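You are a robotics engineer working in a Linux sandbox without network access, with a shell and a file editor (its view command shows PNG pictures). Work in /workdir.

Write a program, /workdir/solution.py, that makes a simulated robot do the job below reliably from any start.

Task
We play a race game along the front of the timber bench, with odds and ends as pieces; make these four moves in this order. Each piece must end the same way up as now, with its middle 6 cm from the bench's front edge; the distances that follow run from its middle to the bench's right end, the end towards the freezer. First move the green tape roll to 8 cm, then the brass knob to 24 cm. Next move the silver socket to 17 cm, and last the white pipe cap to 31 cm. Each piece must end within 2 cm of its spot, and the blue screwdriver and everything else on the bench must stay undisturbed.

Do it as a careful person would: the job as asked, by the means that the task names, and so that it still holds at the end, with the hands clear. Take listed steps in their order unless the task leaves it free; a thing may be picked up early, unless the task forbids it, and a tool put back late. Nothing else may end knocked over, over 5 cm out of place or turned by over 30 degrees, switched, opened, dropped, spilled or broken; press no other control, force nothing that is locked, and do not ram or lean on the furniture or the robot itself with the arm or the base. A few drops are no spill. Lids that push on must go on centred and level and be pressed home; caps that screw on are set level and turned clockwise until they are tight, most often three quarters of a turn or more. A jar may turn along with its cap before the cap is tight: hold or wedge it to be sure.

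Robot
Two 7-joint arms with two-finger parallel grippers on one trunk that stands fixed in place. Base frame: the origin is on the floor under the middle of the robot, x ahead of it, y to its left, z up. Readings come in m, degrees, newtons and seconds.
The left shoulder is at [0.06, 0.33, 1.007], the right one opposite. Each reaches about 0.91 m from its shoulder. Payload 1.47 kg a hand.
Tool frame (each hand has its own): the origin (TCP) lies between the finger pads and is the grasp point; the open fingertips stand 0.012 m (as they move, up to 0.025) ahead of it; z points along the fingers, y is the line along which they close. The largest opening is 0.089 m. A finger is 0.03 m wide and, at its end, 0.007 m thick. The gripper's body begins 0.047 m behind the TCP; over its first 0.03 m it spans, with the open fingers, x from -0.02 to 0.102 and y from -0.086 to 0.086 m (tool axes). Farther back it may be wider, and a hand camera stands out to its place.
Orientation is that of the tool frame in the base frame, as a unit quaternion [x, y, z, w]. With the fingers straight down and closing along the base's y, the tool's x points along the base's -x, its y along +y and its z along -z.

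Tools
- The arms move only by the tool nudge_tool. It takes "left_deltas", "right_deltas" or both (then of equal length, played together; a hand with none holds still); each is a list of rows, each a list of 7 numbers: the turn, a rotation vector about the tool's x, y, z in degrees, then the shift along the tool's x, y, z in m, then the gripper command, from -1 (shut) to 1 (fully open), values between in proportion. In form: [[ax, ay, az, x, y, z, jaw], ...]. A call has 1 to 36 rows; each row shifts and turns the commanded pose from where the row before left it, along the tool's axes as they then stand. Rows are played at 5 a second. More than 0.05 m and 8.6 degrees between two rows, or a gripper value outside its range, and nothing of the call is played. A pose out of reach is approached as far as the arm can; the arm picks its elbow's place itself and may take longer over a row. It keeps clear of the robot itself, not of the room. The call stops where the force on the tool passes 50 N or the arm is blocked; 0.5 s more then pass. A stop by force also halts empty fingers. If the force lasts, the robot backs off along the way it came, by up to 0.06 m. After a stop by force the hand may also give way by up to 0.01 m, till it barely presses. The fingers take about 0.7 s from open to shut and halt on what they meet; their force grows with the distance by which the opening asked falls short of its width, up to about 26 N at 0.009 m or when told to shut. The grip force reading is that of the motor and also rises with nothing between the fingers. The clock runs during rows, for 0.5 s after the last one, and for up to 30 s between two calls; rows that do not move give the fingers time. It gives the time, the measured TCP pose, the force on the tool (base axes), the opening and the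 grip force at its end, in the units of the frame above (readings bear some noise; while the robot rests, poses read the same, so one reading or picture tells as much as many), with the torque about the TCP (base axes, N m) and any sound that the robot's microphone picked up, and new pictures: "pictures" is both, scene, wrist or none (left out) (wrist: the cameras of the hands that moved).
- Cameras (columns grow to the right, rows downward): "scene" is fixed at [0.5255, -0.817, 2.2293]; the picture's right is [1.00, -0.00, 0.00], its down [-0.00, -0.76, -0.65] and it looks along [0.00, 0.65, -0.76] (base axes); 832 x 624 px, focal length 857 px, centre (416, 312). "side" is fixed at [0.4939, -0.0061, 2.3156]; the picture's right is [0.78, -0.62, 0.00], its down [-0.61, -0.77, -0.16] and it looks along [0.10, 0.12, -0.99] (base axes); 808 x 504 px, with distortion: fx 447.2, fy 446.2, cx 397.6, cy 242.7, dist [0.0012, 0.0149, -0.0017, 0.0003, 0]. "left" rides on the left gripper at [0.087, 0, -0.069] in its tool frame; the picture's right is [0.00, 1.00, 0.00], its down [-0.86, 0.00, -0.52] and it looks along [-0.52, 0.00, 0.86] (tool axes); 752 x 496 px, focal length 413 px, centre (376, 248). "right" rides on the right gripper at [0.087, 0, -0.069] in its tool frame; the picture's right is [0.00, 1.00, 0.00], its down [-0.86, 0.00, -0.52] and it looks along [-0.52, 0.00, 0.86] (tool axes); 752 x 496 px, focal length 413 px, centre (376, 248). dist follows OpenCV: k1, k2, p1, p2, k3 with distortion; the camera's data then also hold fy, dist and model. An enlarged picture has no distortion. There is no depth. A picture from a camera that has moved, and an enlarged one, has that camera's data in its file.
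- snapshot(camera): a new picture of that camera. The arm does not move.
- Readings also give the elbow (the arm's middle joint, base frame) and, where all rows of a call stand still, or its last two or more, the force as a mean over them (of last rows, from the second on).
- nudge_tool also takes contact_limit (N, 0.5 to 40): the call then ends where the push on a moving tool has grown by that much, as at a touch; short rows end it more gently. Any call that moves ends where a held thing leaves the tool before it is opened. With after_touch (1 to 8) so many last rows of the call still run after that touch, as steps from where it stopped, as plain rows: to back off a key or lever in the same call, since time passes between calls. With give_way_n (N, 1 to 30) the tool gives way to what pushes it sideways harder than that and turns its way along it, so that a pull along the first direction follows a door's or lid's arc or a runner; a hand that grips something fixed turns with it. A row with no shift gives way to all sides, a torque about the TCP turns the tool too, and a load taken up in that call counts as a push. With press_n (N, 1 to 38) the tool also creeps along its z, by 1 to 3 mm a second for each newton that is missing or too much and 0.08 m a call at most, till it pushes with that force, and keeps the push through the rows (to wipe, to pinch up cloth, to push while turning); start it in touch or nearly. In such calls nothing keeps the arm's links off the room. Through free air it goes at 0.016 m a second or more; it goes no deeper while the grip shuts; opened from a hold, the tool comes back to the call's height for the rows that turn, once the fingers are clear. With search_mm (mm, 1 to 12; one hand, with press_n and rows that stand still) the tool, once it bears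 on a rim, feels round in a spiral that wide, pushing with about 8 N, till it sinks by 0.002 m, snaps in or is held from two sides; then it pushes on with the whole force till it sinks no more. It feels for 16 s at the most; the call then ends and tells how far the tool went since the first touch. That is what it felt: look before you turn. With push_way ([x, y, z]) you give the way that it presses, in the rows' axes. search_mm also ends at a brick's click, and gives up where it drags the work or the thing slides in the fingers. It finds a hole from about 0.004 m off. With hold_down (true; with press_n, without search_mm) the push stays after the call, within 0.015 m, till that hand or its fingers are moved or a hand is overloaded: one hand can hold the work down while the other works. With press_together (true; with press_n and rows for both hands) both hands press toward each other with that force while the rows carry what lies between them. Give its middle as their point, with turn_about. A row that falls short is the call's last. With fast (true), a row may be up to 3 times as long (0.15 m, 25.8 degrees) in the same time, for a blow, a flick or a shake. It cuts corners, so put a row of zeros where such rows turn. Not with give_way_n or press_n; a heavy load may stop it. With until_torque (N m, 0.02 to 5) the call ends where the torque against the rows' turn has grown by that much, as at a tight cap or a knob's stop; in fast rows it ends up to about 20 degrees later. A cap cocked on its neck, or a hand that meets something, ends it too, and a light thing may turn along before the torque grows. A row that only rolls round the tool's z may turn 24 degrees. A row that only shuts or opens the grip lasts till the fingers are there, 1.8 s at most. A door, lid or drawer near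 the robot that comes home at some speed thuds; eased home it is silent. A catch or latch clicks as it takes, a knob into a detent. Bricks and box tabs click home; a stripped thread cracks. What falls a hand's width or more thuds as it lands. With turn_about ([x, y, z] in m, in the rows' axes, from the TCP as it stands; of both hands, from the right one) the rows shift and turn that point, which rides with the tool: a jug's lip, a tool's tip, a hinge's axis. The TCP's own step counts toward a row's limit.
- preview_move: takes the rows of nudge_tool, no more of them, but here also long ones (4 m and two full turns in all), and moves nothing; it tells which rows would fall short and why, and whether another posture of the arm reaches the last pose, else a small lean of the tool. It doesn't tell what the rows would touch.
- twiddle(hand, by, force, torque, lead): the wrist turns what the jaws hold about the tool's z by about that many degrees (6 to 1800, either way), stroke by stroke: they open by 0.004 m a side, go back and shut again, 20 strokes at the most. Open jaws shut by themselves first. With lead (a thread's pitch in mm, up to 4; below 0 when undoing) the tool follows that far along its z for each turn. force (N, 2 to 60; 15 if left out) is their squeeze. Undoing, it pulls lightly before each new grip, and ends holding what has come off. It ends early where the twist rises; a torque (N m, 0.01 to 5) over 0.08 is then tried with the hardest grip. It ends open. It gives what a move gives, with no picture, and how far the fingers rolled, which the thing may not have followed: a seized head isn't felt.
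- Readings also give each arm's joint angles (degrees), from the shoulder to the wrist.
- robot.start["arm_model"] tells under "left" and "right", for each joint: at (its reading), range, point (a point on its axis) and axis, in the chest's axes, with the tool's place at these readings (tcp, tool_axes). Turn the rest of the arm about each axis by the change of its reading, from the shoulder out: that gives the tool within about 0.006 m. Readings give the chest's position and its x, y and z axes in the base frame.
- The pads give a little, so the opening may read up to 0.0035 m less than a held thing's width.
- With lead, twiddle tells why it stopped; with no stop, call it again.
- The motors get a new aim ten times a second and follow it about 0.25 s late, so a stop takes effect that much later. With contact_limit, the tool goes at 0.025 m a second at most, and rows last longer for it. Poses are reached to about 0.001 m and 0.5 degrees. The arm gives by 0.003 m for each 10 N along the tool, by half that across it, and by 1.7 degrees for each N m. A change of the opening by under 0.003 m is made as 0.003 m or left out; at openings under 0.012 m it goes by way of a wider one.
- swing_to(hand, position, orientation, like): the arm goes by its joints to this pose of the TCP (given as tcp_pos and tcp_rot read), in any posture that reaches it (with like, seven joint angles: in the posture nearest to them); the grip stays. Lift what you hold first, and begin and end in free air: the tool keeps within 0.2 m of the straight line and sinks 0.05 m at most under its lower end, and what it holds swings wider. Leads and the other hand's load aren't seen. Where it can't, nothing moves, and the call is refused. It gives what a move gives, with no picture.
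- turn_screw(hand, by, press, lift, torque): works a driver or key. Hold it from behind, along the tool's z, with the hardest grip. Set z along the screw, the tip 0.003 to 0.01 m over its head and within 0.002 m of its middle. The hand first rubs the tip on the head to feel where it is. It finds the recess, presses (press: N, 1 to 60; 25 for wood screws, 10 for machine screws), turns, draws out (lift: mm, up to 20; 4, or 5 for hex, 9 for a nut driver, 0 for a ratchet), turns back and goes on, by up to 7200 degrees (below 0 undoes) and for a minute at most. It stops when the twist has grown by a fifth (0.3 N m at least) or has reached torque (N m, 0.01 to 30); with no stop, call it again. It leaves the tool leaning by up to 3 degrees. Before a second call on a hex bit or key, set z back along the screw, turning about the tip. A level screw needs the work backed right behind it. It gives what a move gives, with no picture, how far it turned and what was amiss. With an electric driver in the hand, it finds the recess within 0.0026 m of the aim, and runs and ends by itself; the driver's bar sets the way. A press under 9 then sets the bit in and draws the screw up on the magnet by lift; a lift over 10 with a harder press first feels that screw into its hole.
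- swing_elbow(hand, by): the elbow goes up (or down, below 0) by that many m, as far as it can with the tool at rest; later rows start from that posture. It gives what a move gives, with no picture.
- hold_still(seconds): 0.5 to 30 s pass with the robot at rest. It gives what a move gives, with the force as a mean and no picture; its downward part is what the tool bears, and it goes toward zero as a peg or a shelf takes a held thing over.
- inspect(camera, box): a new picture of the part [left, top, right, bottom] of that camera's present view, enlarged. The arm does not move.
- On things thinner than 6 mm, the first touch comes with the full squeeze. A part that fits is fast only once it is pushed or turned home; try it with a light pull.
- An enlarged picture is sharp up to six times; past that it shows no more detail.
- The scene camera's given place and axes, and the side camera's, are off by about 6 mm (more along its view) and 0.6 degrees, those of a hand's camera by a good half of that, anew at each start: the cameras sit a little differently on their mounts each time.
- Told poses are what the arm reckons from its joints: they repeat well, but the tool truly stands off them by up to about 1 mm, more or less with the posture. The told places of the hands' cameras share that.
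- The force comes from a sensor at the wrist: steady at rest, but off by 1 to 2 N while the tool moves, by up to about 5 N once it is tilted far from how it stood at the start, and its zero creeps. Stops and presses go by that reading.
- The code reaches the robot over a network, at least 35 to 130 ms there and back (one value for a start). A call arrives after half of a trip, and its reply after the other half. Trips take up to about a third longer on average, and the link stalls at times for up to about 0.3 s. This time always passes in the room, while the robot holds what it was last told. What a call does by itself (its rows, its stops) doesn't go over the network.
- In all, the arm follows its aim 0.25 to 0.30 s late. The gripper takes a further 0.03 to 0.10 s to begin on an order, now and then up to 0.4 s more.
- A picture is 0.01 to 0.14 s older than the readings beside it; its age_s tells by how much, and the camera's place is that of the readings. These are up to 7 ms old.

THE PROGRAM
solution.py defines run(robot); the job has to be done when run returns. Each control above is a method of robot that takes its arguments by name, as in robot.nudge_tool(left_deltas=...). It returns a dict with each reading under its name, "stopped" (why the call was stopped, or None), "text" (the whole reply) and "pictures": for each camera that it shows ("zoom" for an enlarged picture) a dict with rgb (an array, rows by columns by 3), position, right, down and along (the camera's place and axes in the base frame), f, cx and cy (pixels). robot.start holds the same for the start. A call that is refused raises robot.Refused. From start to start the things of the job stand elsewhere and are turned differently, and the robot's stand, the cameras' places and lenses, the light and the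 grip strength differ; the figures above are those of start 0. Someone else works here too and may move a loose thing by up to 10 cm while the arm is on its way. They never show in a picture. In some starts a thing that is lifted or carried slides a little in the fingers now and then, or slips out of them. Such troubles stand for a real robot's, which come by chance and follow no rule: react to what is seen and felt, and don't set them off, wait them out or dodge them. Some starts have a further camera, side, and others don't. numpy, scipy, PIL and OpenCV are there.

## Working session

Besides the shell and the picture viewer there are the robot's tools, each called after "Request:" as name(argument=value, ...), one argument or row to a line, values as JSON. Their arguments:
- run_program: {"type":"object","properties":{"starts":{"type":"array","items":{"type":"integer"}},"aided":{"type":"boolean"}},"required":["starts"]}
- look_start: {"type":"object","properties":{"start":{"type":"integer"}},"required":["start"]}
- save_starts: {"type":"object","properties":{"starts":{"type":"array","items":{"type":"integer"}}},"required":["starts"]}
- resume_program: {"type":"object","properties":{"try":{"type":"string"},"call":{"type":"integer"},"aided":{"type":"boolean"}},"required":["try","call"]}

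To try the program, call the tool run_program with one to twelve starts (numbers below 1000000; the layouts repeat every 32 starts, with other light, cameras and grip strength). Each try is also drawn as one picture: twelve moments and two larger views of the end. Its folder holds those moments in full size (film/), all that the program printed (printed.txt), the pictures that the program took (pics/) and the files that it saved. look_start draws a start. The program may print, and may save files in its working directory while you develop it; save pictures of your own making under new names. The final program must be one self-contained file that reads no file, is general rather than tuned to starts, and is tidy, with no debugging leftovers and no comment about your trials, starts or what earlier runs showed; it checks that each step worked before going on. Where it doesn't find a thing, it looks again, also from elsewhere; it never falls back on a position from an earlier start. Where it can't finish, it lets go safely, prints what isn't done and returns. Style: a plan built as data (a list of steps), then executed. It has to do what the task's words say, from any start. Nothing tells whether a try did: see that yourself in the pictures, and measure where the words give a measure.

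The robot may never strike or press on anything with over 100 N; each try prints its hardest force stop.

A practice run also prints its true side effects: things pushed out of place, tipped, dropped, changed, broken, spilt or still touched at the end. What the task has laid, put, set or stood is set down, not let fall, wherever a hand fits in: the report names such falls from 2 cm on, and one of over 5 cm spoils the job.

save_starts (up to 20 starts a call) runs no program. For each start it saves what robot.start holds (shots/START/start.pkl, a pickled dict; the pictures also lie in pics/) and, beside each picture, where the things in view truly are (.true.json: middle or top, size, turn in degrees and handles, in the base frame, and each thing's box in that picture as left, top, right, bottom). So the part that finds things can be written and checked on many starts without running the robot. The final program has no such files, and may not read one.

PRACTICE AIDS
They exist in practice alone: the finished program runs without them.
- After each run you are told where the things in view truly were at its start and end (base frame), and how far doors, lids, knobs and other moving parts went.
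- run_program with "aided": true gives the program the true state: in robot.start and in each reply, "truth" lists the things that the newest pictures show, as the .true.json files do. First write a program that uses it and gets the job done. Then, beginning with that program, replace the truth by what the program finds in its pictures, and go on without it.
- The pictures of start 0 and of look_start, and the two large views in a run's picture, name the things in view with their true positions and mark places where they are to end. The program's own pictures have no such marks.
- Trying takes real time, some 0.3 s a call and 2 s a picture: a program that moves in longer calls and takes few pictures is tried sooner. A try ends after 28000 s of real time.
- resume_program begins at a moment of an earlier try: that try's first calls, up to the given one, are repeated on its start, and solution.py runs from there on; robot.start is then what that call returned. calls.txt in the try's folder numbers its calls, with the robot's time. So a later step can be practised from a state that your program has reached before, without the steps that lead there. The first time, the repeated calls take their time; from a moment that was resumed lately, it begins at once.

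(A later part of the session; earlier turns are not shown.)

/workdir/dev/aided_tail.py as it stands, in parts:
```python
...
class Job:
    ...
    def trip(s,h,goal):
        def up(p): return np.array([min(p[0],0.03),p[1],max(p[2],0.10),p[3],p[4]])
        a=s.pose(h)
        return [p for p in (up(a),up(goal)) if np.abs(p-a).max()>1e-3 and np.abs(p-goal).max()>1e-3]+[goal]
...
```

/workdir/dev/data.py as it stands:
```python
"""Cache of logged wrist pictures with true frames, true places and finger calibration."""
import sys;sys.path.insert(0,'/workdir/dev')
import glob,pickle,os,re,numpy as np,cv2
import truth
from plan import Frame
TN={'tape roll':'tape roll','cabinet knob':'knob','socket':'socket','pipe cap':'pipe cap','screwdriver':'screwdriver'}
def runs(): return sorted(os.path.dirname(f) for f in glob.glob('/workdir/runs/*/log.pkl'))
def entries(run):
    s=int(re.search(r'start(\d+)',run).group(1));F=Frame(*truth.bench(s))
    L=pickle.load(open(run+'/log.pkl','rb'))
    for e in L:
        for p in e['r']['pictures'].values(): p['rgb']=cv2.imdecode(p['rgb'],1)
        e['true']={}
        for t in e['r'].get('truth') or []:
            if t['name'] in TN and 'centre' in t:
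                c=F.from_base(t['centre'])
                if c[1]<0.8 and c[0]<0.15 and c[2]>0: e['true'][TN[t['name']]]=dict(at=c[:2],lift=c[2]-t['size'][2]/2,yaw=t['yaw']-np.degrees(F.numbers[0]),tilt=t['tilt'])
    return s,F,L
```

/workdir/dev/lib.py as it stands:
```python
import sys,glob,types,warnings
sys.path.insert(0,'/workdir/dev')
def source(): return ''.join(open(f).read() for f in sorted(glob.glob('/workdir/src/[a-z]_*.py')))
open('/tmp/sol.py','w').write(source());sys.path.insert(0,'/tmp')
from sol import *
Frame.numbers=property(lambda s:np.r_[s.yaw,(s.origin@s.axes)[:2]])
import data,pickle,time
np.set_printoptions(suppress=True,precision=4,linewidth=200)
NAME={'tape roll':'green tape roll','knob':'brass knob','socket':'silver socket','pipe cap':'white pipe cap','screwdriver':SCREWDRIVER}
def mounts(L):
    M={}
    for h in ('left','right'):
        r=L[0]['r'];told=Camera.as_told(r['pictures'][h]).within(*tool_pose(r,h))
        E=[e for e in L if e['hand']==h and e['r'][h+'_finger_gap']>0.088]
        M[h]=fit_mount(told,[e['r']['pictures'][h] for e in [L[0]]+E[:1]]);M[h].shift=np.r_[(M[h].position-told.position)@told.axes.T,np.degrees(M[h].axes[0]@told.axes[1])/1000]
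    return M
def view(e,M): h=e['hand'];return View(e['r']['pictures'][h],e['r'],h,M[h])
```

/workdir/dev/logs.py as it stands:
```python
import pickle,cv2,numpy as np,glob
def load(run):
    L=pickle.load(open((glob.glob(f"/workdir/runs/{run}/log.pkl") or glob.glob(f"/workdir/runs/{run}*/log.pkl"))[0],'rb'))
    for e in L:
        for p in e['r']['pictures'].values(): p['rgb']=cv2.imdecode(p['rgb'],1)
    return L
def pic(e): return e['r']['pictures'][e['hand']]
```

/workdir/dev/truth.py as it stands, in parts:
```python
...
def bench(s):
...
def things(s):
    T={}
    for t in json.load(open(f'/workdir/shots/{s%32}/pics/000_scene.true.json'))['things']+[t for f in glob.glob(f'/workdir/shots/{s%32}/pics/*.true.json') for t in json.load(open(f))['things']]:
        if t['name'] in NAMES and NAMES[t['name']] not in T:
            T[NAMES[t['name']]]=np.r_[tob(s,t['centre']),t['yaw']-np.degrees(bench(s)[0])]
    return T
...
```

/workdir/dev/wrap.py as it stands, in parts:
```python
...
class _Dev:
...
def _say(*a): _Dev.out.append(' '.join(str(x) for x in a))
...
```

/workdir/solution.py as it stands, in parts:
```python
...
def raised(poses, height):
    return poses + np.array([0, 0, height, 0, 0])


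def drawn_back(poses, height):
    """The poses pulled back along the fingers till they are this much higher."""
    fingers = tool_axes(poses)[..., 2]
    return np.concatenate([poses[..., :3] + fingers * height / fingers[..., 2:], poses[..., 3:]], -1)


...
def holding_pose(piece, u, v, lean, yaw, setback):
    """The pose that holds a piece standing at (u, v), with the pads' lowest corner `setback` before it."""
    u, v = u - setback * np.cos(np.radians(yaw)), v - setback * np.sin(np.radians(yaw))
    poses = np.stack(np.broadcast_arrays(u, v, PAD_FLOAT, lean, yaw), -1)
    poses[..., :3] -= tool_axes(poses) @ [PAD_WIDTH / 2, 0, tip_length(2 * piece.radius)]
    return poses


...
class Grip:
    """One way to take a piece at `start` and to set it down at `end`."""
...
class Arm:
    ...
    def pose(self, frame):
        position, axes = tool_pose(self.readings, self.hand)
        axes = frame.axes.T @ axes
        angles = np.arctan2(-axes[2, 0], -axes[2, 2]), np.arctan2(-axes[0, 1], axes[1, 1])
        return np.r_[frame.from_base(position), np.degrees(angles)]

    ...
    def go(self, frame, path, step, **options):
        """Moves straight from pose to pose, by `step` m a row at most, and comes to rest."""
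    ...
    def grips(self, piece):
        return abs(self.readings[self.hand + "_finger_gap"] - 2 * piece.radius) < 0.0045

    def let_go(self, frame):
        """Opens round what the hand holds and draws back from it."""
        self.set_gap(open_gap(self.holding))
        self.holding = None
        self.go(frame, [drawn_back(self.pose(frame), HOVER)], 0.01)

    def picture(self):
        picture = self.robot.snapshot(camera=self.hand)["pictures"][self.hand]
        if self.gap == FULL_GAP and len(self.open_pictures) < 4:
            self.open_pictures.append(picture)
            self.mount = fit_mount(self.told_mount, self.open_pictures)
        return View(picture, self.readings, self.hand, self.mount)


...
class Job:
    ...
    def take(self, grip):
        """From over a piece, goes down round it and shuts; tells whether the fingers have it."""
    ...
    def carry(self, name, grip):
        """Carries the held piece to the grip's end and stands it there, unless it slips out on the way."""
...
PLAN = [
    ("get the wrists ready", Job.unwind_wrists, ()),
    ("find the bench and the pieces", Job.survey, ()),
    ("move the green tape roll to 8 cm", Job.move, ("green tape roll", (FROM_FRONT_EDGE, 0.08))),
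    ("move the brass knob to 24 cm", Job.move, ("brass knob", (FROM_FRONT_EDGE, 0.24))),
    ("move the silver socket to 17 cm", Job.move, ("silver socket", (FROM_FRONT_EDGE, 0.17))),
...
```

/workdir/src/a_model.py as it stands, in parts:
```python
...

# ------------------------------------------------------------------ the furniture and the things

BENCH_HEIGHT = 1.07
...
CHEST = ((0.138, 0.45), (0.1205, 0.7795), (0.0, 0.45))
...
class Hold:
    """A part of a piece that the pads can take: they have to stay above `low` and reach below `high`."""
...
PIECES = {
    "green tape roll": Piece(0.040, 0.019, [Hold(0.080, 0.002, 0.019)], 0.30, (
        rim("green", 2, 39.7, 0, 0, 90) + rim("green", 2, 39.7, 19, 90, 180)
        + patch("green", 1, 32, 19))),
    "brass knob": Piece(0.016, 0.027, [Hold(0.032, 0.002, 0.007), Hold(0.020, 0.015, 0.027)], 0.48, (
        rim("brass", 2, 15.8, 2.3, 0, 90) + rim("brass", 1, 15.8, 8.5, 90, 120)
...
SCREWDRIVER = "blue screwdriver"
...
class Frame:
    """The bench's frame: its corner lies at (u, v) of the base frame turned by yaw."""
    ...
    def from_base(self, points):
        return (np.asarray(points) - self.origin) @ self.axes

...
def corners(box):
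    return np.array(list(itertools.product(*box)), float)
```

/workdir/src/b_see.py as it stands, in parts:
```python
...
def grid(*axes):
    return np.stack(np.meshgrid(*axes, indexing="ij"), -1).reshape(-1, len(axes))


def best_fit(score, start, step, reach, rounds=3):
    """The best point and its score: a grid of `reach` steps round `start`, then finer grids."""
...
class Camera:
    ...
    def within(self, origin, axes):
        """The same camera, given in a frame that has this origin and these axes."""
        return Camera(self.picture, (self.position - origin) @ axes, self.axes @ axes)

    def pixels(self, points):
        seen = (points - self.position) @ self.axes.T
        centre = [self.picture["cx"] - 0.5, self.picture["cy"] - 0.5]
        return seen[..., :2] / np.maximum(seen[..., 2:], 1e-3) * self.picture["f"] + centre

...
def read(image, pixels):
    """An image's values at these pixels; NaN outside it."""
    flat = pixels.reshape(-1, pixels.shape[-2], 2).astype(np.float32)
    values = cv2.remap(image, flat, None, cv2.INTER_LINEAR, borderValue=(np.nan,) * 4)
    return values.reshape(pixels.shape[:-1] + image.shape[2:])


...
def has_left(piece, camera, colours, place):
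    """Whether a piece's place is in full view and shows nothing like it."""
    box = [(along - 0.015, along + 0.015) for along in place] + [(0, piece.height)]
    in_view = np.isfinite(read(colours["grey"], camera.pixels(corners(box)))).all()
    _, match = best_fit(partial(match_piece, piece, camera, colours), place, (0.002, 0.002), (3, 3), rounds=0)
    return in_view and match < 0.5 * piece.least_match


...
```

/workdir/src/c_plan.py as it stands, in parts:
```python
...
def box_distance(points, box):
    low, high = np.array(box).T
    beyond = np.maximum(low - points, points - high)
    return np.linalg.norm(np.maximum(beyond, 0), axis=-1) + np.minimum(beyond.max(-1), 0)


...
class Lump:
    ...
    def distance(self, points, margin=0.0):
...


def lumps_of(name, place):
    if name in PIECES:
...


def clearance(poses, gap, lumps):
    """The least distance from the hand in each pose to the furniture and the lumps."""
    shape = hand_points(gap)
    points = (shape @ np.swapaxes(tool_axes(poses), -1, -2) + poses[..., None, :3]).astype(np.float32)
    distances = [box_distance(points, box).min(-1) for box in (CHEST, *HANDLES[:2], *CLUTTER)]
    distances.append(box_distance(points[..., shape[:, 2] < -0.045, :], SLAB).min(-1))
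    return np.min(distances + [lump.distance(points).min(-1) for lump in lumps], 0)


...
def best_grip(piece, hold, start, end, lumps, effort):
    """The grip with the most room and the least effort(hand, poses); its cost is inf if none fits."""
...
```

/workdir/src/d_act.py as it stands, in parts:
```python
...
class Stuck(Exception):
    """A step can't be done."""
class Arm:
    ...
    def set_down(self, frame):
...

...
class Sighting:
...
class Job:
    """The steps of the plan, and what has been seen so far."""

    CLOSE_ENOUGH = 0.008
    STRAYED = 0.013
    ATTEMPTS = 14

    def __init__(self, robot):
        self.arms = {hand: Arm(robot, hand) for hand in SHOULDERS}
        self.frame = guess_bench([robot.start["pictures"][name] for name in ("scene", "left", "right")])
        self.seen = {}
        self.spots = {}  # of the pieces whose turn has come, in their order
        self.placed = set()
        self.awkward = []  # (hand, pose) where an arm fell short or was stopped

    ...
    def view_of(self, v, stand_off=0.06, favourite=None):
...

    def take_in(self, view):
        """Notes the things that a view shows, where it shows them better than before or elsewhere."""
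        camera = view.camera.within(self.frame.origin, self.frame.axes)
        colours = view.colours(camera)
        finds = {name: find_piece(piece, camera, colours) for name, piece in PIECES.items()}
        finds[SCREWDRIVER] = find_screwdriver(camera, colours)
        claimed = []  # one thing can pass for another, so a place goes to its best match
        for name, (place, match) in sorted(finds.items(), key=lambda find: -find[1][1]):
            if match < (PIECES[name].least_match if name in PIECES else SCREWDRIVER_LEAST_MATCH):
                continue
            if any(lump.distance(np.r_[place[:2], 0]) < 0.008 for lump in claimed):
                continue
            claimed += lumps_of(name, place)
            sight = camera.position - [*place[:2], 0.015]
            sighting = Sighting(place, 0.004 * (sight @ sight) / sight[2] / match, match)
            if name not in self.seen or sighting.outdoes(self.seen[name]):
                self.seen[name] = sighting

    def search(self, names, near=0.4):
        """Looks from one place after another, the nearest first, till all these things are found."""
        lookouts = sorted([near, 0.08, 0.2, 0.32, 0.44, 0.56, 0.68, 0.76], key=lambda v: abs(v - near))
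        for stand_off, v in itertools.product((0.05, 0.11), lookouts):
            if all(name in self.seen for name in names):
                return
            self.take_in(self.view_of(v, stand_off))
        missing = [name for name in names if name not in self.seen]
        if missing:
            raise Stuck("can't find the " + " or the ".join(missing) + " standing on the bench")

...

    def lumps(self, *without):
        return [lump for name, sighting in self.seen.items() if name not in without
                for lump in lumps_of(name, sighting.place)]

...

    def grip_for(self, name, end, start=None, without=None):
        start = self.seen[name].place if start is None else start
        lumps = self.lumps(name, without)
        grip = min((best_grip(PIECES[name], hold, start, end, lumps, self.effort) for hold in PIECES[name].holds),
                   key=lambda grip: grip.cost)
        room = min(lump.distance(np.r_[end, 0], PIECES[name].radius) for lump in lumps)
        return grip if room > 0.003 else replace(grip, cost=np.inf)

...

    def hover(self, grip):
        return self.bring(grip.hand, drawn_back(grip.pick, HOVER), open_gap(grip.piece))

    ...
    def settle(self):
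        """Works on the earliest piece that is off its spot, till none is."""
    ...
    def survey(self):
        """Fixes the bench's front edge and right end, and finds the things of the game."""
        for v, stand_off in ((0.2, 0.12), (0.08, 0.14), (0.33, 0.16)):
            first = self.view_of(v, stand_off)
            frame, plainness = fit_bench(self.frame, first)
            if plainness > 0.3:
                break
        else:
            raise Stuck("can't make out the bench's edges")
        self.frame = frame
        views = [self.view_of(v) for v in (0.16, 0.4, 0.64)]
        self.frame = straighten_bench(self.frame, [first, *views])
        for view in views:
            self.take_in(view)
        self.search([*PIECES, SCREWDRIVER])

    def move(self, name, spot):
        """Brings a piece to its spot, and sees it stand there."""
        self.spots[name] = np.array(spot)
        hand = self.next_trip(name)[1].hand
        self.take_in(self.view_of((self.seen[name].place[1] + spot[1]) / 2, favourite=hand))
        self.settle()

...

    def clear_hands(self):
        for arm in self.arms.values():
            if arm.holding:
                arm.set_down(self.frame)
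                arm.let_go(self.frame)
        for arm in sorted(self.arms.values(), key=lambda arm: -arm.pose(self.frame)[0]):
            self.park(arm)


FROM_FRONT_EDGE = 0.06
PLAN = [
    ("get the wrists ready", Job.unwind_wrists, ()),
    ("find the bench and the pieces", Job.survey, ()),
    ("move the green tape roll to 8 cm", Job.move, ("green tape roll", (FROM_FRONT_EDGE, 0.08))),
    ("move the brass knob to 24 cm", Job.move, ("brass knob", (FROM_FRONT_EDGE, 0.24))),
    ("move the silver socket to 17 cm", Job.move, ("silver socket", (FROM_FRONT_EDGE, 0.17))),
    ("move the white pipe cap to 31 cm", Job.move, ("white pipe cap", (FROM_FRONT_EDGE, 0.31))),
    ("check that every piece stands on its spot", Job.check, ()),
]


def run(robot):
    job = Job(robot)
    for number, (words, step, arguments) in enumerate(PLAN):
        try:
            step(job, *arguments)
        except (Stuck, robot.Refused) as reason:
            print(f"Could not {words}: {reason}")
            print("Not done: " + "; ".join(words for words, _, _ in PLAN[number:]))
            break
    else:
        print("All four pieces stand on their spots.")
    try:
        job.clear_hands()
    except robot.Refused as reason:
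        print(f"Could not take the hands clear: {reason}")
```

```bash
cd /workdir && cat > /tmp/ed2.py <<'E'
def sub(f,pairs):
    s=open(f).read()
    for a,b in pairs:
        assert s.count(a)==1,(f,a,s.count(a))
        s=s.replace(a,b)
    open(f,'w').write(s)
def between(f,a,b,new):
    s=open(f).read();i=s.index(a);j=s.index(b,i)
    open(f,'w').write(s[:i]+new+s[j:])
E
python - <<'E'
exec(open('/tmp/ed2.py').read())
f='src/d_act.py'
sub('src/a_model.py',[('''# ------------------------------------------------------------------ the furniture and the things
''','''# Where the pieces are to end, as (u, v), in the order of the moves.
SPOTS = {"green tape roll": np.array([0.06, 0.08]), "brass knob": np.array([0.06, 0.24]),
         "silver socket": np.array([0.06, 0.17]), "white pipe cap": np.array([0.06, 0.31])}

# ------------------------------------------------------------------ the furniture and the things
''')])
sub(f,[
('''    STRAYED = 0.013
''','''    STRAYED = 0.013
    ROOMY = 0.025  # a gap that a finger fits into with ease
'''),
('''        self.spots = {}  # of the pieces whose turn has come, in their order
''','''        self.turns = []  # the pieces whose turn has come, in their order
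'''),
('''        """Notes the things that a view shows, where it shows them better than before or elsewhere."""
        camera = view.camera.within(self.frame.origin, self.frame.axes)
        colours = view.colours(camera)
''','''        """Notes what a view shows better than before or elsewhere, and forgets what has left its place."""
        camera = view.camera.within(self.frame.origin, self.frame.axes)
        colours = view.colours(camera)
        for name, piece in PIECES.items():
            if name in self.seen and has_left(piece, camera, colours, self.seen[name].place):
                del self.seen[name]
'''),
])
between(f,'    def search(self','    def lumps(self','''    def missing(self):
        return [name for name in (*PIECES, SCREWDRIVER) if name not in self.seen]

    def search(self, near):
        """Looks from one place after another, the nearest to v = near first, till nothing is missing."""
        lookouts = sorted([near, 0.08, 0.2, 0.32, 0.44, 0.56, 0.68, 0.76], key=lambda v: abs(v - near))
        for stand_off, v in itertools.product((0.05, 0.11), lookouts):
            if not self.missing():
                return
            self.take_in(self.view_of(v, stand_off))
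        if self.missing():
            raise Stuck("can't find the " + " or the ".join(self.missing()) + " standing on the bench")

    def look_for(self, name, view):
        """Finds a piece afresh: in this view, or else by searching."""
        last = self.seen.pop(name)
        self.take_in(view)
        self.search(last.place[1])
        return self.seen[name].place

''')
between(f,'    def grip_for(self','    def hover(self','''    def grip_for(self, name, end, start=None, without=()):
        start = self.seen[name].place if start is None else start
        piece, lumps = PIECES[name], self.lumps(name, *without)
        grip = min((best_grip(piece, hold, start, end, lumps, self.effort) for hold in piece.holds),
                   key=lambda grip: grip.cost)
        return grip if room_for(piece, end, lumps) > 0.003 else replace(grip, cost=np.inf)

    def free_places(self, name, near, reserved=()):
        """A few roomy places for a piece, the nearest to v = near first."""
        places = grid((0.05, 0.09), np.arange(0.06, 0.75, 0.03))
        room = room_for(PIECES[name], places, [*self.lumps(name), *reserved])
        return sorted(places[room > self.ROOMY + 0.003], key=lambda place: abs(place[1] - near))[:8]

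    def due(self):
        """The earliest piece that is off its spot; one that has been seen on it gets more leeway."""
        for name in self.turns:
            leeway = self.STRAYED if name in self.placed else self.CLOSE_ENOUGH
            if np.linalg.norm(self.seen[name].place - SPOTS[name]) > leeway:
                self.placed.discard(name)
                return name
            self.placed.add(name)
        return None

    def stop_overs(self, name):
        """Trips (cost, piece, grip) that take a piece to where it can be taken afresh."""
        for stop in self.free_places(name, (self.seen[name].place[1] + SPOTS[name][1]) / 2):
            grip = self.grip_for(name, stop)
            yield 10 + grip.cost + self.grip_for(name, SPOTS[name], start=stop).cost, name, grip

    def clearings(self, name):
        """Trips that set aside a later piece which crowds this one or its spot."""
        ends = lumps_of(name, self.seen[name].place) + lumps_of(name, SPOTS[name])
        crowd = [other for other in list(SPOTS)[self.turns.index(name) + 1:]
                 if room_for(PIECES[other], self.seen[other].place, ends) < self.ROOMY]
        cost_after = min(self.grip_for(name, SPOTS[name], without=crowd).cost, 1000)
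        reserved = [lump for other, spot in SPOTS.items() for lump in lumps_of(other, spot)]
        for other in crowd:
            for place in self.free_places(other, self.seen[other].place[1], reserved):
                grip = self.grip_for(other, place)
                yield 25 + grip.cost + cost_after, other, grip

    def next_trip(self, name):
        """The piece and grip that bring a move on: straight there, by a stop-over, or making room first."""
        direct = self.grip_for(name, SPOTS[name])
        trips = [(direct.cost, name, direct)]
        if direct.cost > 25:
            trips += [*self.stop_overs(name), *self.clearings(name)]
        cost, moved, grip = min(trips, key=lambda trip: trip[0])
        if cost == np.inf:
            raise Stuck(f"the hand has no room to take the {name} or to set it down")
        return moved, grip

''')
between(f,'    def move(self','    def clear_hands','''    def move(self, name):
        """Brings a piece to its spot, and sees it stand there."""
        self.turns.append(name)
        midway = (self.seen[name].place[1] + SPOTS[name][1]) / 2
        self.take_in(self.view_of(midway, favourite=self.grip_for(name, SPOTS[name]).hand))
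        self.search(midway)
        self.settle()

    def check(self):
        """Looks at all the pieces once more, and puts back any that has left its spot."""
        for _ in range(3):
            for name in SPOTS:
                del self.seen[name]
            self.search(np.mean([v for _, v in SPOTS.values()]))
            if not self.due():
                return
            self.settle()
        raise Stuck("the pieces keep leaving their spots")

''')
sub(f,[('self.search([*PIECES, SCREWDRIVER])','self.search(0.4)')])
between(f,'FROM_FRONT_EDGE = 0.06','def run(','''PLAN = [
    ("get the wrists ready", Job.unwind_wrists, ()),
    ("find the bench and the pieces", Job.survey, ()),
    *[(f"move the {name} to {100 * v:.0f} cm", Job.move, (name,)) for name, (_, v) in SPOTS.items()],
    ("check that every piece stands on its spot", Job.check, ()),
]


''')
sub('src/c_plan.py',[('''def clearance(poses''','''def room_for(piece, places, lumps):
    """The gap between the piece, stood at each of these places (u, v), and the nearest lump."""
    points = np.insert(places, 2, 0, axis=-1)
    return np.min([lump.distance(points, piece.radius) for lump in lumps], 0)


def clearance(poses''')])
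E
dev/mk.sh; nproc; cat dev/t_stats3.py | head -30
```

```text
1053 solution.py
2
from lib import *
import truth,re,itertools
R=pickle.load(open('/tmp/stats.pkl','rb'));Fa={}
for (run,n),G in itertools.groupby(R,key=lambda r:(r['run'],r['n'])):
    G=sorted(G,key=lambda r:-r['q']);T=truth.things(int(re.search(r'start(\d+)',run)[1]));a=np.radians(T['driver'][2])
    lumps=lumps_of(SCREWDRIVER,np.r_[T['driver'][:2]-0.051*np.array([np.cos(a),np.sin(a)]),a])
    for r in G:
        P=PIECES[NAME[r['name']]];r['err']=9 if r['true'] is None else np.linalg.norm(r['p']-r['true'])
        d=min(l.distance(np.r_[r['p'],0],0.5*P.radius) for l in lumps)
        if d<=0:
            if r['err']<0.012 and r['q']>0.45: print('dropped true',run,n,r['name'],r['q'])
            continue
        if r['q']>=P.least_match: lumps+=lumps_of(NAME[r['name']],r['p'])
        if r['err']>0.012: Fa.setdefault(r['name'],[]).append(r)
for k,L in Fa.items():
    print(k,*[f"{r['run'][4:]}#{r['n']} q{r['q']:.2f} {r['p'].round(3).tolist()}" for r in sorted(L,key=lambda r:-r['q'])[:6]],sep='\n    ')
for run in ('013_start109','014_start205'): print([(r['n'],round(float(r['q']),2),r['cam'][:2].round(2).tolist()) for r in R if r['run']==run and r['name']=='socket' and r['err']<0.012])
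```

```bash
cd /workdir && cat > dev/t_left.py <<'E'
from lib import *
import logs,re,os
from multiprocessing import Pool
TN={'tape roll':'green tape roll','cabinet knob':'brass knob','socket':'silver socket','pipe cap':'white pipe cap'}
def one(run):
    L=logs.load(run);M=mounts(L);out=[];rng=np.random.default_rng(0);true={}
    F=Frame(*L[-1]['frame'])
    for e in L[1:]:
        if not e['hand'] or e['hand'] not in e['r']['pictures']: continue
        T={}
        for t in e['r'].get('truth') or []:
            if t['name'] in TN and 'centre' in t:
                p=F.from_base(t['centre'])[:2]
                if p[0]<0.15: T[TN[t['name']]]=p
        true.update(T)
        v=view(e,M);cam=v.camera.within(F.origin,F.axes);col=v.colours(cam)
        def m(n,p): return best_fit(partial(match_piece,PIECES[n],cam,col),p,(0.002,0.002),(3,3),rounds=0)[1]
        def vis(n,p): return np.isfinite(read(col['grey'],cam.pixels(corners([(a-0.015,a+0.015) for a in p]+[(0,PIECES[n].height)])))).all()
        for n,p in true.items():
            if vis(n,p): out.append((run,e['n'],e['tag'],n,1,m(n,p),p.round(3).tolist(),cam.position.round(2).tolist(),n in T))
            for _ in range(3):
                q=np.array([rng.uniform(0.03,0.11),cam.position[1]+rng.uniform(-.15,.15)])
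                if q[1]>0.04 and q[1]<0.5 and vis(n,q) and all(np.linalg.norm(q-x)>PIECES[n].radius+PIECES[k].radius+0.005 for k,x in true.items()): out.append((run,e['n'],e['tag'],n,0,m(n,q),q.round(3).tolist(),None,0))
    return out
if __name__=='__main__':
    runs=[d.split('/')[-2] for d in sorted(glob.glob('/workdir/runs/*/log.pkl')) if d.split('/')[-2][:3] in('013','014','016','022')]
    with Pool(2) as P: R=sum(P.map(one,runs),[])
    pickle.dump(R,open('/tmp/left.pkl','wb'))
    for n,P in PIECES.items():
        a=np.array([r[5] for r in R if r[3]==n and r[4]]);b=np.array([r[5] for r in R if r[3]==n and not r[4]]);th=0.5*P.least_match
        print(n,'thr',th,'present',len(a),'fires',(a<th).sum(),np.percentile(a,[0,1,5,50]).round(2),'| bare',len(b),'missed',(b>=th).sum(),np.percentile(b,[50,90,99,100]).round(2))
        for r in [r for r in R if r[3]==n and r[4] and r[5]<th][:6]: print('    ',r[0],r[1],r[2][-28:],round(float(r[5]),2),r[6:])
E
cat > dev/t_mover.py <<'E'
from lib import *
import truth
from multiprocessing import Pool
N={'tape':'green tape roll','knob':'brass knob','socket':'silver socket','cap':'white pipe cap'}
GAP=float(sys.argv[3]) if len(sys.argv)>3 else 0.005
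def fake(s):
    j=Job.__new__(Job);j.frame=Frame(*truth.bench(s));j.placed=set();j.turns=[];j.awkward=[];T=truth.things(s)
    j.seen={N[n]:Sighting(T[n][:2],0.001,1) for n in N}
    a=np.radians(T['driver'][2]);j.seen[SCREWDRIVER]=Sighting(np.r_[T['driver'][:2]-0.051*np.array([np.cos(a),np.sin(a)]),a],0.001,1)
    return j
def shove(j,name,rng,gap):
    p=j.seen[name].place;r=PIECES[name].radius
    for _ in range(300):
        a=rng.uniform(0,2*np.pi);q=p+rng.uniform(0.04,0.1)*np.array([np.cos(a),np.sin(a)])
        if q[0]<r or q[1]<r or q[1]>0.78: continue
        line=np.c_[np.linspace(p,q,8)[2:],np.zeros(6)]
        if box_distance(np.r_[q,0.01],CHEST)<r+0.002: continue
        if min(l.distance(line,r).min() for l in j.lumps(name))<gap: continue
        j.seen[name]=Sighting(q,0.001,1);return q
def one(seed):
    rng=np.random.default_rng(seed);s=seed%32;j=fake(s);stage=rng.integers(4);worst=0;trips=[];what=''
    st=lambda:{k.split()[-1]:v.place.round(3).tolist() for k,v in j.seen.items()}
    for k,name in enumerate(SPOTS):
        j.turns.append(name)
        if k==stage:
            who=rng.choice([n for n in SPOTS if np.linalg.norm(j.seen[n].place-j.seen[name].place)<0.16 or np.linalg.norm(j.seen[n].place-SPOTS[name])<0.12])
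            q=shove(j,who,rng,GAP);what=f'stage{k} {who} -> {None if q is None else q.round(3)}'
        for _ in range(8):
            d=j.due()
            if not d: break
            try: nm,g=j.next_trip(d)
            except Stuck as e: return seed,s,what,'STUCK '+str(e),st()
            worst=max(worst,g.cost);trips.append(nm.split()[-1]+('' if np.allclose(g.end,SPOTS[nm]) else '*')+('^' if g.hold.low>0.01 else ''));j.seen[nm]=Sighting(g.end,0.001,1)
        else: return seed,s,what,'LOOP',st()
    return seed,s,what,'ok',round(worst),trips
if __name__=='__main__':
    with Pool(2) as P:
      R=[]
      for r in P.imap(one,range(int(sys.argv[1]),int(sys.argv[2]))):
        R.append(r)
        if r[3]!="ok" or r[4]>40: print(r,flush=True)
    ok=[r for r in R if r[3]=='ok']
    print(len(R),'bad',len(R)-len(ok),'with set-aside/stop-over',sum(any('*' in t for t in r[5]) for r in ok),'foot',sum(any('^' in t for t in r[5]) for r in ok))
E
cd dev && OMP_NUM_THREADS=1 timeout 560 python t_left.py 2>&1 | tail -40
```

```text
green tape roll thr 0.15 present 325 fires 0 [0.31 0.41 0.61 0.83] | bare 502 missed 0 [0.   0.   0.02 0.09]
brass knob thr 0.24 present 391 fires 3 [0.14 0.45 0.57 0.82] | bare 739 missed 0 [0.   0.   0.17 0.24]
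     013_start109 30 move/attempt/picture 0.17 ([0.085, 0.424], [-0.07, 0.42, 0.07], True)
     014_start205 30 move/settle/attempt/picture 0.14 ([0.082, 0.425], [-0.07, 0.43, 0.07], True)
     016_start231 27 move/settle/attempt/picture 0.19 ([0.048, 0.359], [-0.12, 0.43, 0.1], True)
silver socket thr 0.375 present 298 fires 0 [0.57 0.61 0.68 0.91] | bare 687 missed 42 [0.02 0.35 0.41 0.45]
white pipe cap thr 0.3 present 296 fires 1 [0.19 0.42 0.72 0.88] | bare 787 missed 1 [0.   0.   0.08 0.35]
     022_start1018 39 move/settle/attempt/picture 0.19 ([0.113, 0.428], [-0.07, 0.35, 0.05], True)
```

```bash
cd /workdir && sed -i 's/match < 0.5 \* piece.least_match/match < 0.6 * piece.least_match/' src/b_see.py && cd dev && OMP_NUM_THREADS=1 timeout 3000 python t_mover.py 0 400 0.008 > /tmp/mover.txt 2>&1; tail -40 /tmp/mover.txt | cut -c1-330
```

```text
(85, 21, 'stage2 green tape roll -> [0.156 0.066]', 'STUCK the hand has no room to take the green tape roll or to set it down', {'roll': [0.156, 0.066], 'knob': [0.06, 0.24], 'socket': [0.029, 0.616], 'cap': [0.111, 0.342], 'screwdriver': [0.085, 0.621, -1.571]})
400 bad 1 with set-aside/stop-over 3 foot 166
```

```bash
cd /workdir && cat > dev/foot_tail.py <<'E'

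def _foot_test(job):
    name='brass knob';P=PIECES[name];all_holds=list(P.holds)
    job.turns=['green tape roll'];job.settle()
    for k,end in enumerate([(0.06,0.24),(0.114,0.22),(0.04,0.30),(0.119,0.28),(0.06,0.2),(0.10,0.3),(0.06,0.24),(0.121,0.2),(0.06,0.24)]):
        P.holds[:]=all_holds[1:]
        end=np.array(end);grip=job.grip_for(name,end)
        if grip.cost==np.inf: _say('   FOOT no grip',end);continue
        job.hover(grip);arm=job.arms[grip.hand];job.look_for(name,arm.picture())
        grip=job.grip_for(name,end);job.hover(grip);arm=job.arms[grip.hand]
        ok=job.take(grip);g=arm.readings[arm.hand+'_finger_gap'];h=arm.pose(job.frame)[2]-grip.pick[2];t0=job.frame.from_base(_Dev.true[name][0])
        if ok: job.carry(name,grip)
        g2=arm.readings[arm.hand+'_finger_gap'];arm.let_go(job.frame);job.look_for(name,arm.picture())
        print('FOOT',grip.start.round(3),'lean',grip.pick[3],'setb',round(grip.setback,3),'cost',round(grip.cost,1),ok,'gap',g,g2,'rise',round(h*1000,1),'pushed',((t0[:2]-grip.start)*1000).round(0),'end err',((job.frame.from_base(_Dev.true[name][0])[:2]-end)*1000).round(0))
PLAN[2:]=[('test',_foot_test,())]
E
cat src/[a-z]_*.py dev/wrap.py dev/foot_tail.py > solution.py
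```

```text
(no output)
```

Request:
run_program(
  starts=[1030,1022,1031],
  aided=true,
)

```text
start 1030: the program ran to its end; ended at 225 s after 103 calls; force stops 0; side effects: none; picture: runs/023_start1030/film.png
truly, at the start (base frame, m): tape roll middle [0.686, -0.155, 1.08], turned 2.0 degrees; cabinet knob middle [0.692, -0.073, 1.083], turned -118.0 degrees; socket middle [0.677, 0.041, 1.085], turned -146.0 degrees; pipe cap middle [0.609, 0.177, 1.081], turned 154.0 degrees; screwdriver middle [0.689, 0.317, 1.085], turned 101.0 degrees
truly, at the end (base frame, m): tape roll middle [0.641, -0.309, 1.08], turned -7.0 degrees; cabinet knob middle [0.706, -0.073, 1.083], turned -129.0 degrees; socket middle [0.677, 0.041, 1.085], turned -146.0 degrees; pipe cap middle [0.609, 0.177, 1.081], turned 154.0 degrees; screwdriver middle [0.689, 0.317, 1.085], turned 101.0 degrees; screwdriver middle [0.61, 0.5, 1.085], turned -90.0 degrees
truly, parts that move: black chest second drawer slides from 0 (shut) to 213 (open) mm: 0 at the start, 0 to 0 on the way, 0 at the end; black chest third drawer slides from 0 (shut) to 213 (open) mm: 0 at the start, 0 to 0 on the way, 0 at the end; black chest bottom drawer slides from 0 (shut) to 213 (open) mm: -0 at the start, -0 to -0 on the way, -0 at the end; black chest fourth drawer slides from 0 (shut) to 213 (open) mm: 0 at the start, 0 to 0 on the way, 0 at the end; black chest top drawer slides from 0 (shut) to 213 (open) mm: 0 at the start, 0 to 0 on the way, 0 at the end
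FOOT [0.109 0.316] lean 35.0 setb 0.004 cost 1.0 False gap 0.0081 0.0081 rise 6.1 pushed [10.  0.] end err [59. 77.]
FOOT [0.114 0.316] lean 50.0 setb 0.004 cost 3.3 False gap 0.0063 0.0063 rise 1.8 pushed [12.  1.] end err [12. 98.]
FOOT [0.123 0.318] lean 25.0 setb 0.018 cost 3.5 True gap 0.0204 0.0067 rise -0.7 pushed [ 2. -0.] end err [85. 16.]
FOOT [0.123 0.316] lean 25.0 setb 0.017 cost 4.0 False gap 0.0081 0.0081 rise 4.9 pushed [3. 1.] end err [ 7. 38.]
FOOT [0.127 0.318] lean 25.0 setb 0.021 cost 11.7 False gap 0.0085 0.0085 rise 5.1 pushed [-1.  1.] end err [ 66. 119.]
FOOT [0.127 0.319] lean 30.0 setb 0.02 cost 19.1 False gap 0.0089 0.0089 rise 5.1 pushed [-1. -1.] end err [26. 18.]
FOOT [0.123 0.318] lean 40.0 setb 0.013 cost 8.1 False gap 0.0078 0.0078 rise 3.9 pushed [ 3. -1.] end err [66. 77.]
FOOT [0.123 0.316] lean 40.0 setb 0.013 cost 12.8 False gap 0.0067 0.0067 rise 3.7 pushed [3. 0.] end err [  5. 117.]
FOOT [0.126 0.317] lean 30.0 setb 0.019 cost 18.9 False gap 0.0081 0.0081 rise 4.0 pushed [-0. -0.] end err [66. 77.]
All four pieces stand on their spots.
calls 103 clock 225.2 cpu 30 stops 2 awk 8 frame -0.2 [ 0.5805 -0.3872]

start 1022: the program ran to its end; ended at 177 s after 91 calls; force stops 0; side effects: none; picture: runs/023_start1022/film.png
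truly, at the start (base frame, m): tape roll middle [0.689, -0.081, 1.08], turned 0.0 degrees; cabinet knob middle [0.614, 0.018, 1.083], turned -19.0 degrees; socket middle [0.614, -0.091, 1.085], turned 69.0 degrees; pipe cap middle [0.657, 0.079, 1.081], turned 83.0 degrees; screwdriver middle [0.644, 0.269, 1.085], turned -126.0 degrees
truly, at the end (base frame, m): tape roll middle [0.637, -0.31, 1.08], turned -10.0 degrees; cabinet knob middle [0.706, -0.039, 1.083], turned 3.0 degrees; socket middle [0.614, -0.091, 1.085], turned 69.0 degrees; pipe cap middle [0.657, 0.079, 1.081], turned 83.0 degrees; screwdriver middle [0.644, 0.269, 1.085], turned -126.0 degrees; screwdriver middle [0.61, 0.5, 1.085], turned -90.0 degrees
truly, parts that move: black chest second drawer slides from 0 (shut) to 213 (open) mm: 0 at the start, 0 to 0 on the way, 0 at the end; black chest third drawer slides from 0 (shut) to 213 (open) mm: 0 at the start, 0 to 0 on the way, 0 at the end; black chest bottom drawer slides from 0 (shut) to 213 (open) mm: 0 at the start, 0 to 0 on the way, -0 at the end; black chest fourth drawer slides from 0 (shut) to 213 (open) mm: 0 at the start, 0 to 0 on the way, 0 at the end; black chest top drawer slides from 0 (shut) to 213 (open) mm: 0 at the start, 0 to 0 on the way, 0 at the end
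FOOT [0.033 0.409] lean 25.0 setb 0.004 cost 0.0 False gap 0.0085 0.0085 rise 0.4 pushed [ 76. -55.] end err [ 50. 114.]
FOOT [0.107 0.354] lean 45.0 setb 0.004 cost 2.8 False gap 0.007 0.007 rise 0.5 pushed [15. -1.] end err [  9. 133.]
FOOT [0.121 0.353] lean 30.0 setb 0.014 cost 4.1 False gap 0.0081 0.0081 rise 5.0 pushed [6. 1.] end err [ 8. 74.]
FOOT [0.125 0.353] lean 25.0 setb 0.019 cost 7.8 False gap 0.0081 0.0081 rise 5.8 pushed [2. 0.] end err [ 67. 154.]
FOOT [0.125 0.354] lean 30.0 setb 0.018 cost 10.8 False gap 0.0081 0.0081 rise 5.2 pushed [ 1. -1.] end err [27. 53.]
FOOT [0.124 0.353] lean 35.0 setb 0.016 cost 13.1 True gap 0.0166 0.0078 rise 0.7 pushed [2. 0.] end err [ 67. 112.]
FOOT [0.124 0.352] lean 35.0 setb 0.016 cost 13.1 True gap 0.0163 0.0078 rise 1.3 pushed [2. 1.] end err [  6. 152.]
FOOT [0.125 0.352] lean 35.0 setb 0.016 cost 14.4 True gap 0.0166 0.007 rise 0.9 pushed [2. 1.] end err [ 67. 112.]
All four pieces stand on their spots.
calls 91 clock 176.7 cpu 30 stops 5 awk 5 frame -0.14 [ 0.5796 -0.3891]

start 1031: the program ran to its end; ended at 185 s after 102 calls; force stops 0; side effects: none; picture: runs/023_start1031/film.png
truly, at the start (base frame, m): tape roll middle [0.542, 0.42, 1.08], turned 146.0 degrees; cabinet knob middle [0.353, 0.487, 1.083], turned -133.0 degrees; socket middle [0.35, 0.585, 1.085], turned 111.0 degrees; pipe cap middle [0.433, 0.542, 1.081], turned -149.0 degrees; screwdriver middle [0.225, 0.666, 1.085], turned -45.0 degrees
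truly, at the end (base frame, m): tape roll middle [0.636, 0.269, 1.08], turned 146.0 degrees; cabinet knob middle [0.529, 0.391, 1.083], turned -149.0 degrees; socket middle [0.35, 0.585, 1.085], turned 111.0 degrees; pipe cap middle [0.433, 0.542, 1.081], turned -149.0 degrees; screwdriver middle [0.225, 0.666, 1.085], turned -45.0 degrees; black chest second drawer middle [0.485, 0.641, 1.22], slid to 0.0 (shut 0.0, open 0.213); black chest third drawer middle [0.486, 0.642, 1.305], slid to 0.0 (shut 0.0, open 0.213); black chest bottom drawer middle [0.484, 0.64, 1.126], slid to 0.0 (shut 0.0, open 0.213); black chest fourth drawer middle [0.489, 0.645, 1.377], slid to 0.0 (shut 0.0, open 0.213); black chest top drawer middle [0.489, 0.645, 1.436], slid to 0.0 (shut 0.0, open 0.213)
truly, parts that move: black chest second drawer slides from 0 (shut) to 213 (open) mm: 0 at the start, 0 to 0 on the way, 0 at the end; black chest third drawer slides from 0 (shut) to 213 (open) mm: 0 at the start, 0 to 0 on the way, 0 at the end; black chest bottom drawer slides from 0 (shut) to 213 (open) mm: 0 at the start, 0 to 0 on the way, 0 at the end; black chest fourth drawer slides from 0 (shut) to 213 (open) mm: 0 at the start, 0 to 0 on the way, 0 at the end; black chest top drawer slides from 0 (shut) to 213 (open) mm: 0 at the start, 0 to 0 on the way, 0 at the end
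FOOT [0.014 0.434] lean 25.0 setb 0.004 cost 0.0 False gap 0.0081 0.0081 rise 0.3 pushed [ 60. -58.] end err [ 14. 136.]
FOOT [0.071 0.376] lean 45.0 setb 0.004 cost 2.8 True gap 0.0216 0.0208 rise 0.6 pushed [ 4. -1.] end err [ 4. -0.]
FOOT [0.116 0.22 ] lean 25.0 setb 0.01 cost 2.5 True gap 0.0224 0.0224 rise 0.7 pushed [ 2. -0.] end err [ 1. -1.]
FOOT [0.038 0.3  ] lean 50.0 setb 0.004 cost 5.9 True gap 0.0224 0.0224 rise 0.1 pushed [ 3. -0.] end err [ 2. -1.]
FOOT [0.119 0.28 ] lean 25.0 setb 0.013 cost 2.5 True gap 0.0219 0.0219 rise -0.5 pushed [ 2. -2.] end err [2. 0.]
FOOT [0.061 0.2  ] lean 25.0 setb 0.004 cost 0.0 False gap 0.0248 0.0248 rise -0.4 pushed [ 2. -0.] end err [ -38. -100.]
FOOT [0.061 0.2  ] lean 25.0 setb 0.004 cost 0.5 True gap 0.0243 0.0243 rise -0.2 pushed [ 1. -0.] end err [2. 1.]
FOOT [0.059 0.241] lean 50.0 setb 0.004 cost 7.9 False gap 0.0089 0.0089 rise 0.7 pushed [12. -0.] end err [-50.  41.]
FOOT [0.07  0.241] lean 25.0 setb 0.004 cost 0.5 False gap 0.0257 0.0257 rise -0.9 pushed [1. 1.] end err [11.  1.]
All four pieces stand on their spots.
calls 102 clock 185.2 cpu 31 stops 0 awk 4 frame 45.12 [ 0.5794 -0.3401]
```

```bash
cd /workdir && sed -i 's/\[Hold(0.032, 0.002, 0.007), Hold(0.020, 0.015, 0.027)\]/[Hold(0.032, 0.002, 0.009)]/' src/a_model.py && cat > dev/knob_tail.py <<'E'

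def _knob_test(job):
    name='brass knob';P=PIECES[name];F=job.frame
    job.turns=['green tape roll',name];job.settle()
    hand=job.grip_for(name,SPOTS[name]).hand;arm=job.arms[hand];true=lambda:F.from_base(_Dev.true[name][0])
    job.hover(job.grip_for(name,SPOTS[name]));arm.picture()
    for lean,low in ((25,0.002),(25,0.0005),(35,0.002),(35,0.0005),(45,0.0005)):
        out=[]
        for sb in (-0.005,-0.002,0.001,0.004,0.007,0.010,0.014,0.018):
            if sb*np.tan(np.radians(lean))+low>0.0095: continue
            t=true()[:2];H=Hold(0.032,low,1)
            if t[0]>0.1:
                job.seen[name]=Sighting(t,0.001,1);job.settle();t=true()[:2]
            g=Grip(0,hand,P,H,t,SPOTS[name],sb,holding_pose(H,*t,lean,0.,sb),holding_pose(H,*SPOTS[name],lean,0.,sb))
            arm.gap=0.044;arm.go(F,[drawn_back(g.pick,0.035)],0.02);ok=job.take(g);job.awkward.clear()
            gap=arm.readings[hand+'_finger_gap'];rise=arm.pose(F)[2]-g.pick[2];push=true()[0]-t[0];up=0
            if ok:
                arm.go(F,[raised(g.pick,0.012),raised(g.drop,0.012)+[0,0.02,0,0,0],raised(g.drop,0.012)],0.015);up=true()[2]-0.0135
                if arm.grips(): arm.set_down(F)
            arm.let_go(F)
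            out.append(f'{sb*1000:.0f}: g{gap*1000:.1f} r{rise*1000:.1f} p{push*1000:.0f} up{up*1000:.0f}')
        print('lean',lean,'low',low,' | '.join(out))
PLAN[2:]=[('test',_knob_test,())]
E
cat src/[a-z]_*.py dev/wrap.py dev/knob_tail.py > solution.py
python - <<'E'
import glob,re,numpy as np
R=[]
for f in sorted(glob.glob('/workdir/runs/01[468]_*/dev.txt')+glob.glob('/workdir/runs/022_*/dev.txt')):
    L=open(f).read().split('\n');last=None
    for l in L:
        m=re.search(r'see (\w+ \w+).*?\[([^\]]*)\] q([\d.]+) err \[([^\]]*)\]',l)
        if m and 'driver' not in l:
            if last is None: last={}
            last[m[1]]=(np.array(m[2].split(),float),np.array(m[4].split(),float))
        if 'TRIP' in l: trip=' '.join(l.split()[1:3])
        if re.search(r'attempt/take \d',l) and last and trip in last: R.append((trip,*last[trip][0],*last[trip][1]))
for n in ('green tape','brass knob','silver socket','white pipe'):
    A=np.array([r[1:] for r in R if r[0]==n]);A=A[np.abs(A[:,2])<8]
    for lo,hi in((0,0.07),(0.07,0.1),(0.1,0.2)):
        B=A[(A[:,0]>lo)&(A[:,0]<=hi)]
        if len(B): print(n,lo,hi,len(B),'u err',B[:,2].mean().round(1),B[:,2].std().round(1),B[:,2].min(),B[:,2].max(),'v sd',B[:,3].std().round(1))
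E
```

```text
green tape 0 0.07 13 u err -0.9 1.0 -3.1 0.7 v sd 0.4
green tape 0.07 0.1 15 u err -0.2 0.8 -1.5 1.2 v sd 1.3
green tape 0.1 0.2 5 u err -0.0 0.7 -1.3 0.6 v sd 0.3
brass knob 0 0.07 24 u err -1.3 0.7 -2.4 0.1 v sd 0.8
brass knob 0.07 0.1 5 u err -0.7 1.6 -2.7 1.9 v sd 0.4
brass knob 0.1 0.2 5 u err -1.1 1.4 -2.8 1.2 v sd 0.6
silver socket 0 0.07 14 u err -1.2 1.1 -3.7 0.4 v sd 1.0
silver socket 0.07 0.1 7 u err -0.6 0.6 -1.5 0.6 v sd 0.3
silver socket 0.1 0.2 11 u err -0.5 1.1 -2.2 1.4 v sd 0.8
white pipe 0 0.07 13 u err -1.3 0.8 -2.3 0.4 v sd 0.8
white pipe 0.07 0.1 5 u err -1.3 1.8 -3.3 2.0 v sd 0.6
white pipe 0.1 0.2 14 u err -1.2 2.2 -6.4 3.5 v sd 1.0
```

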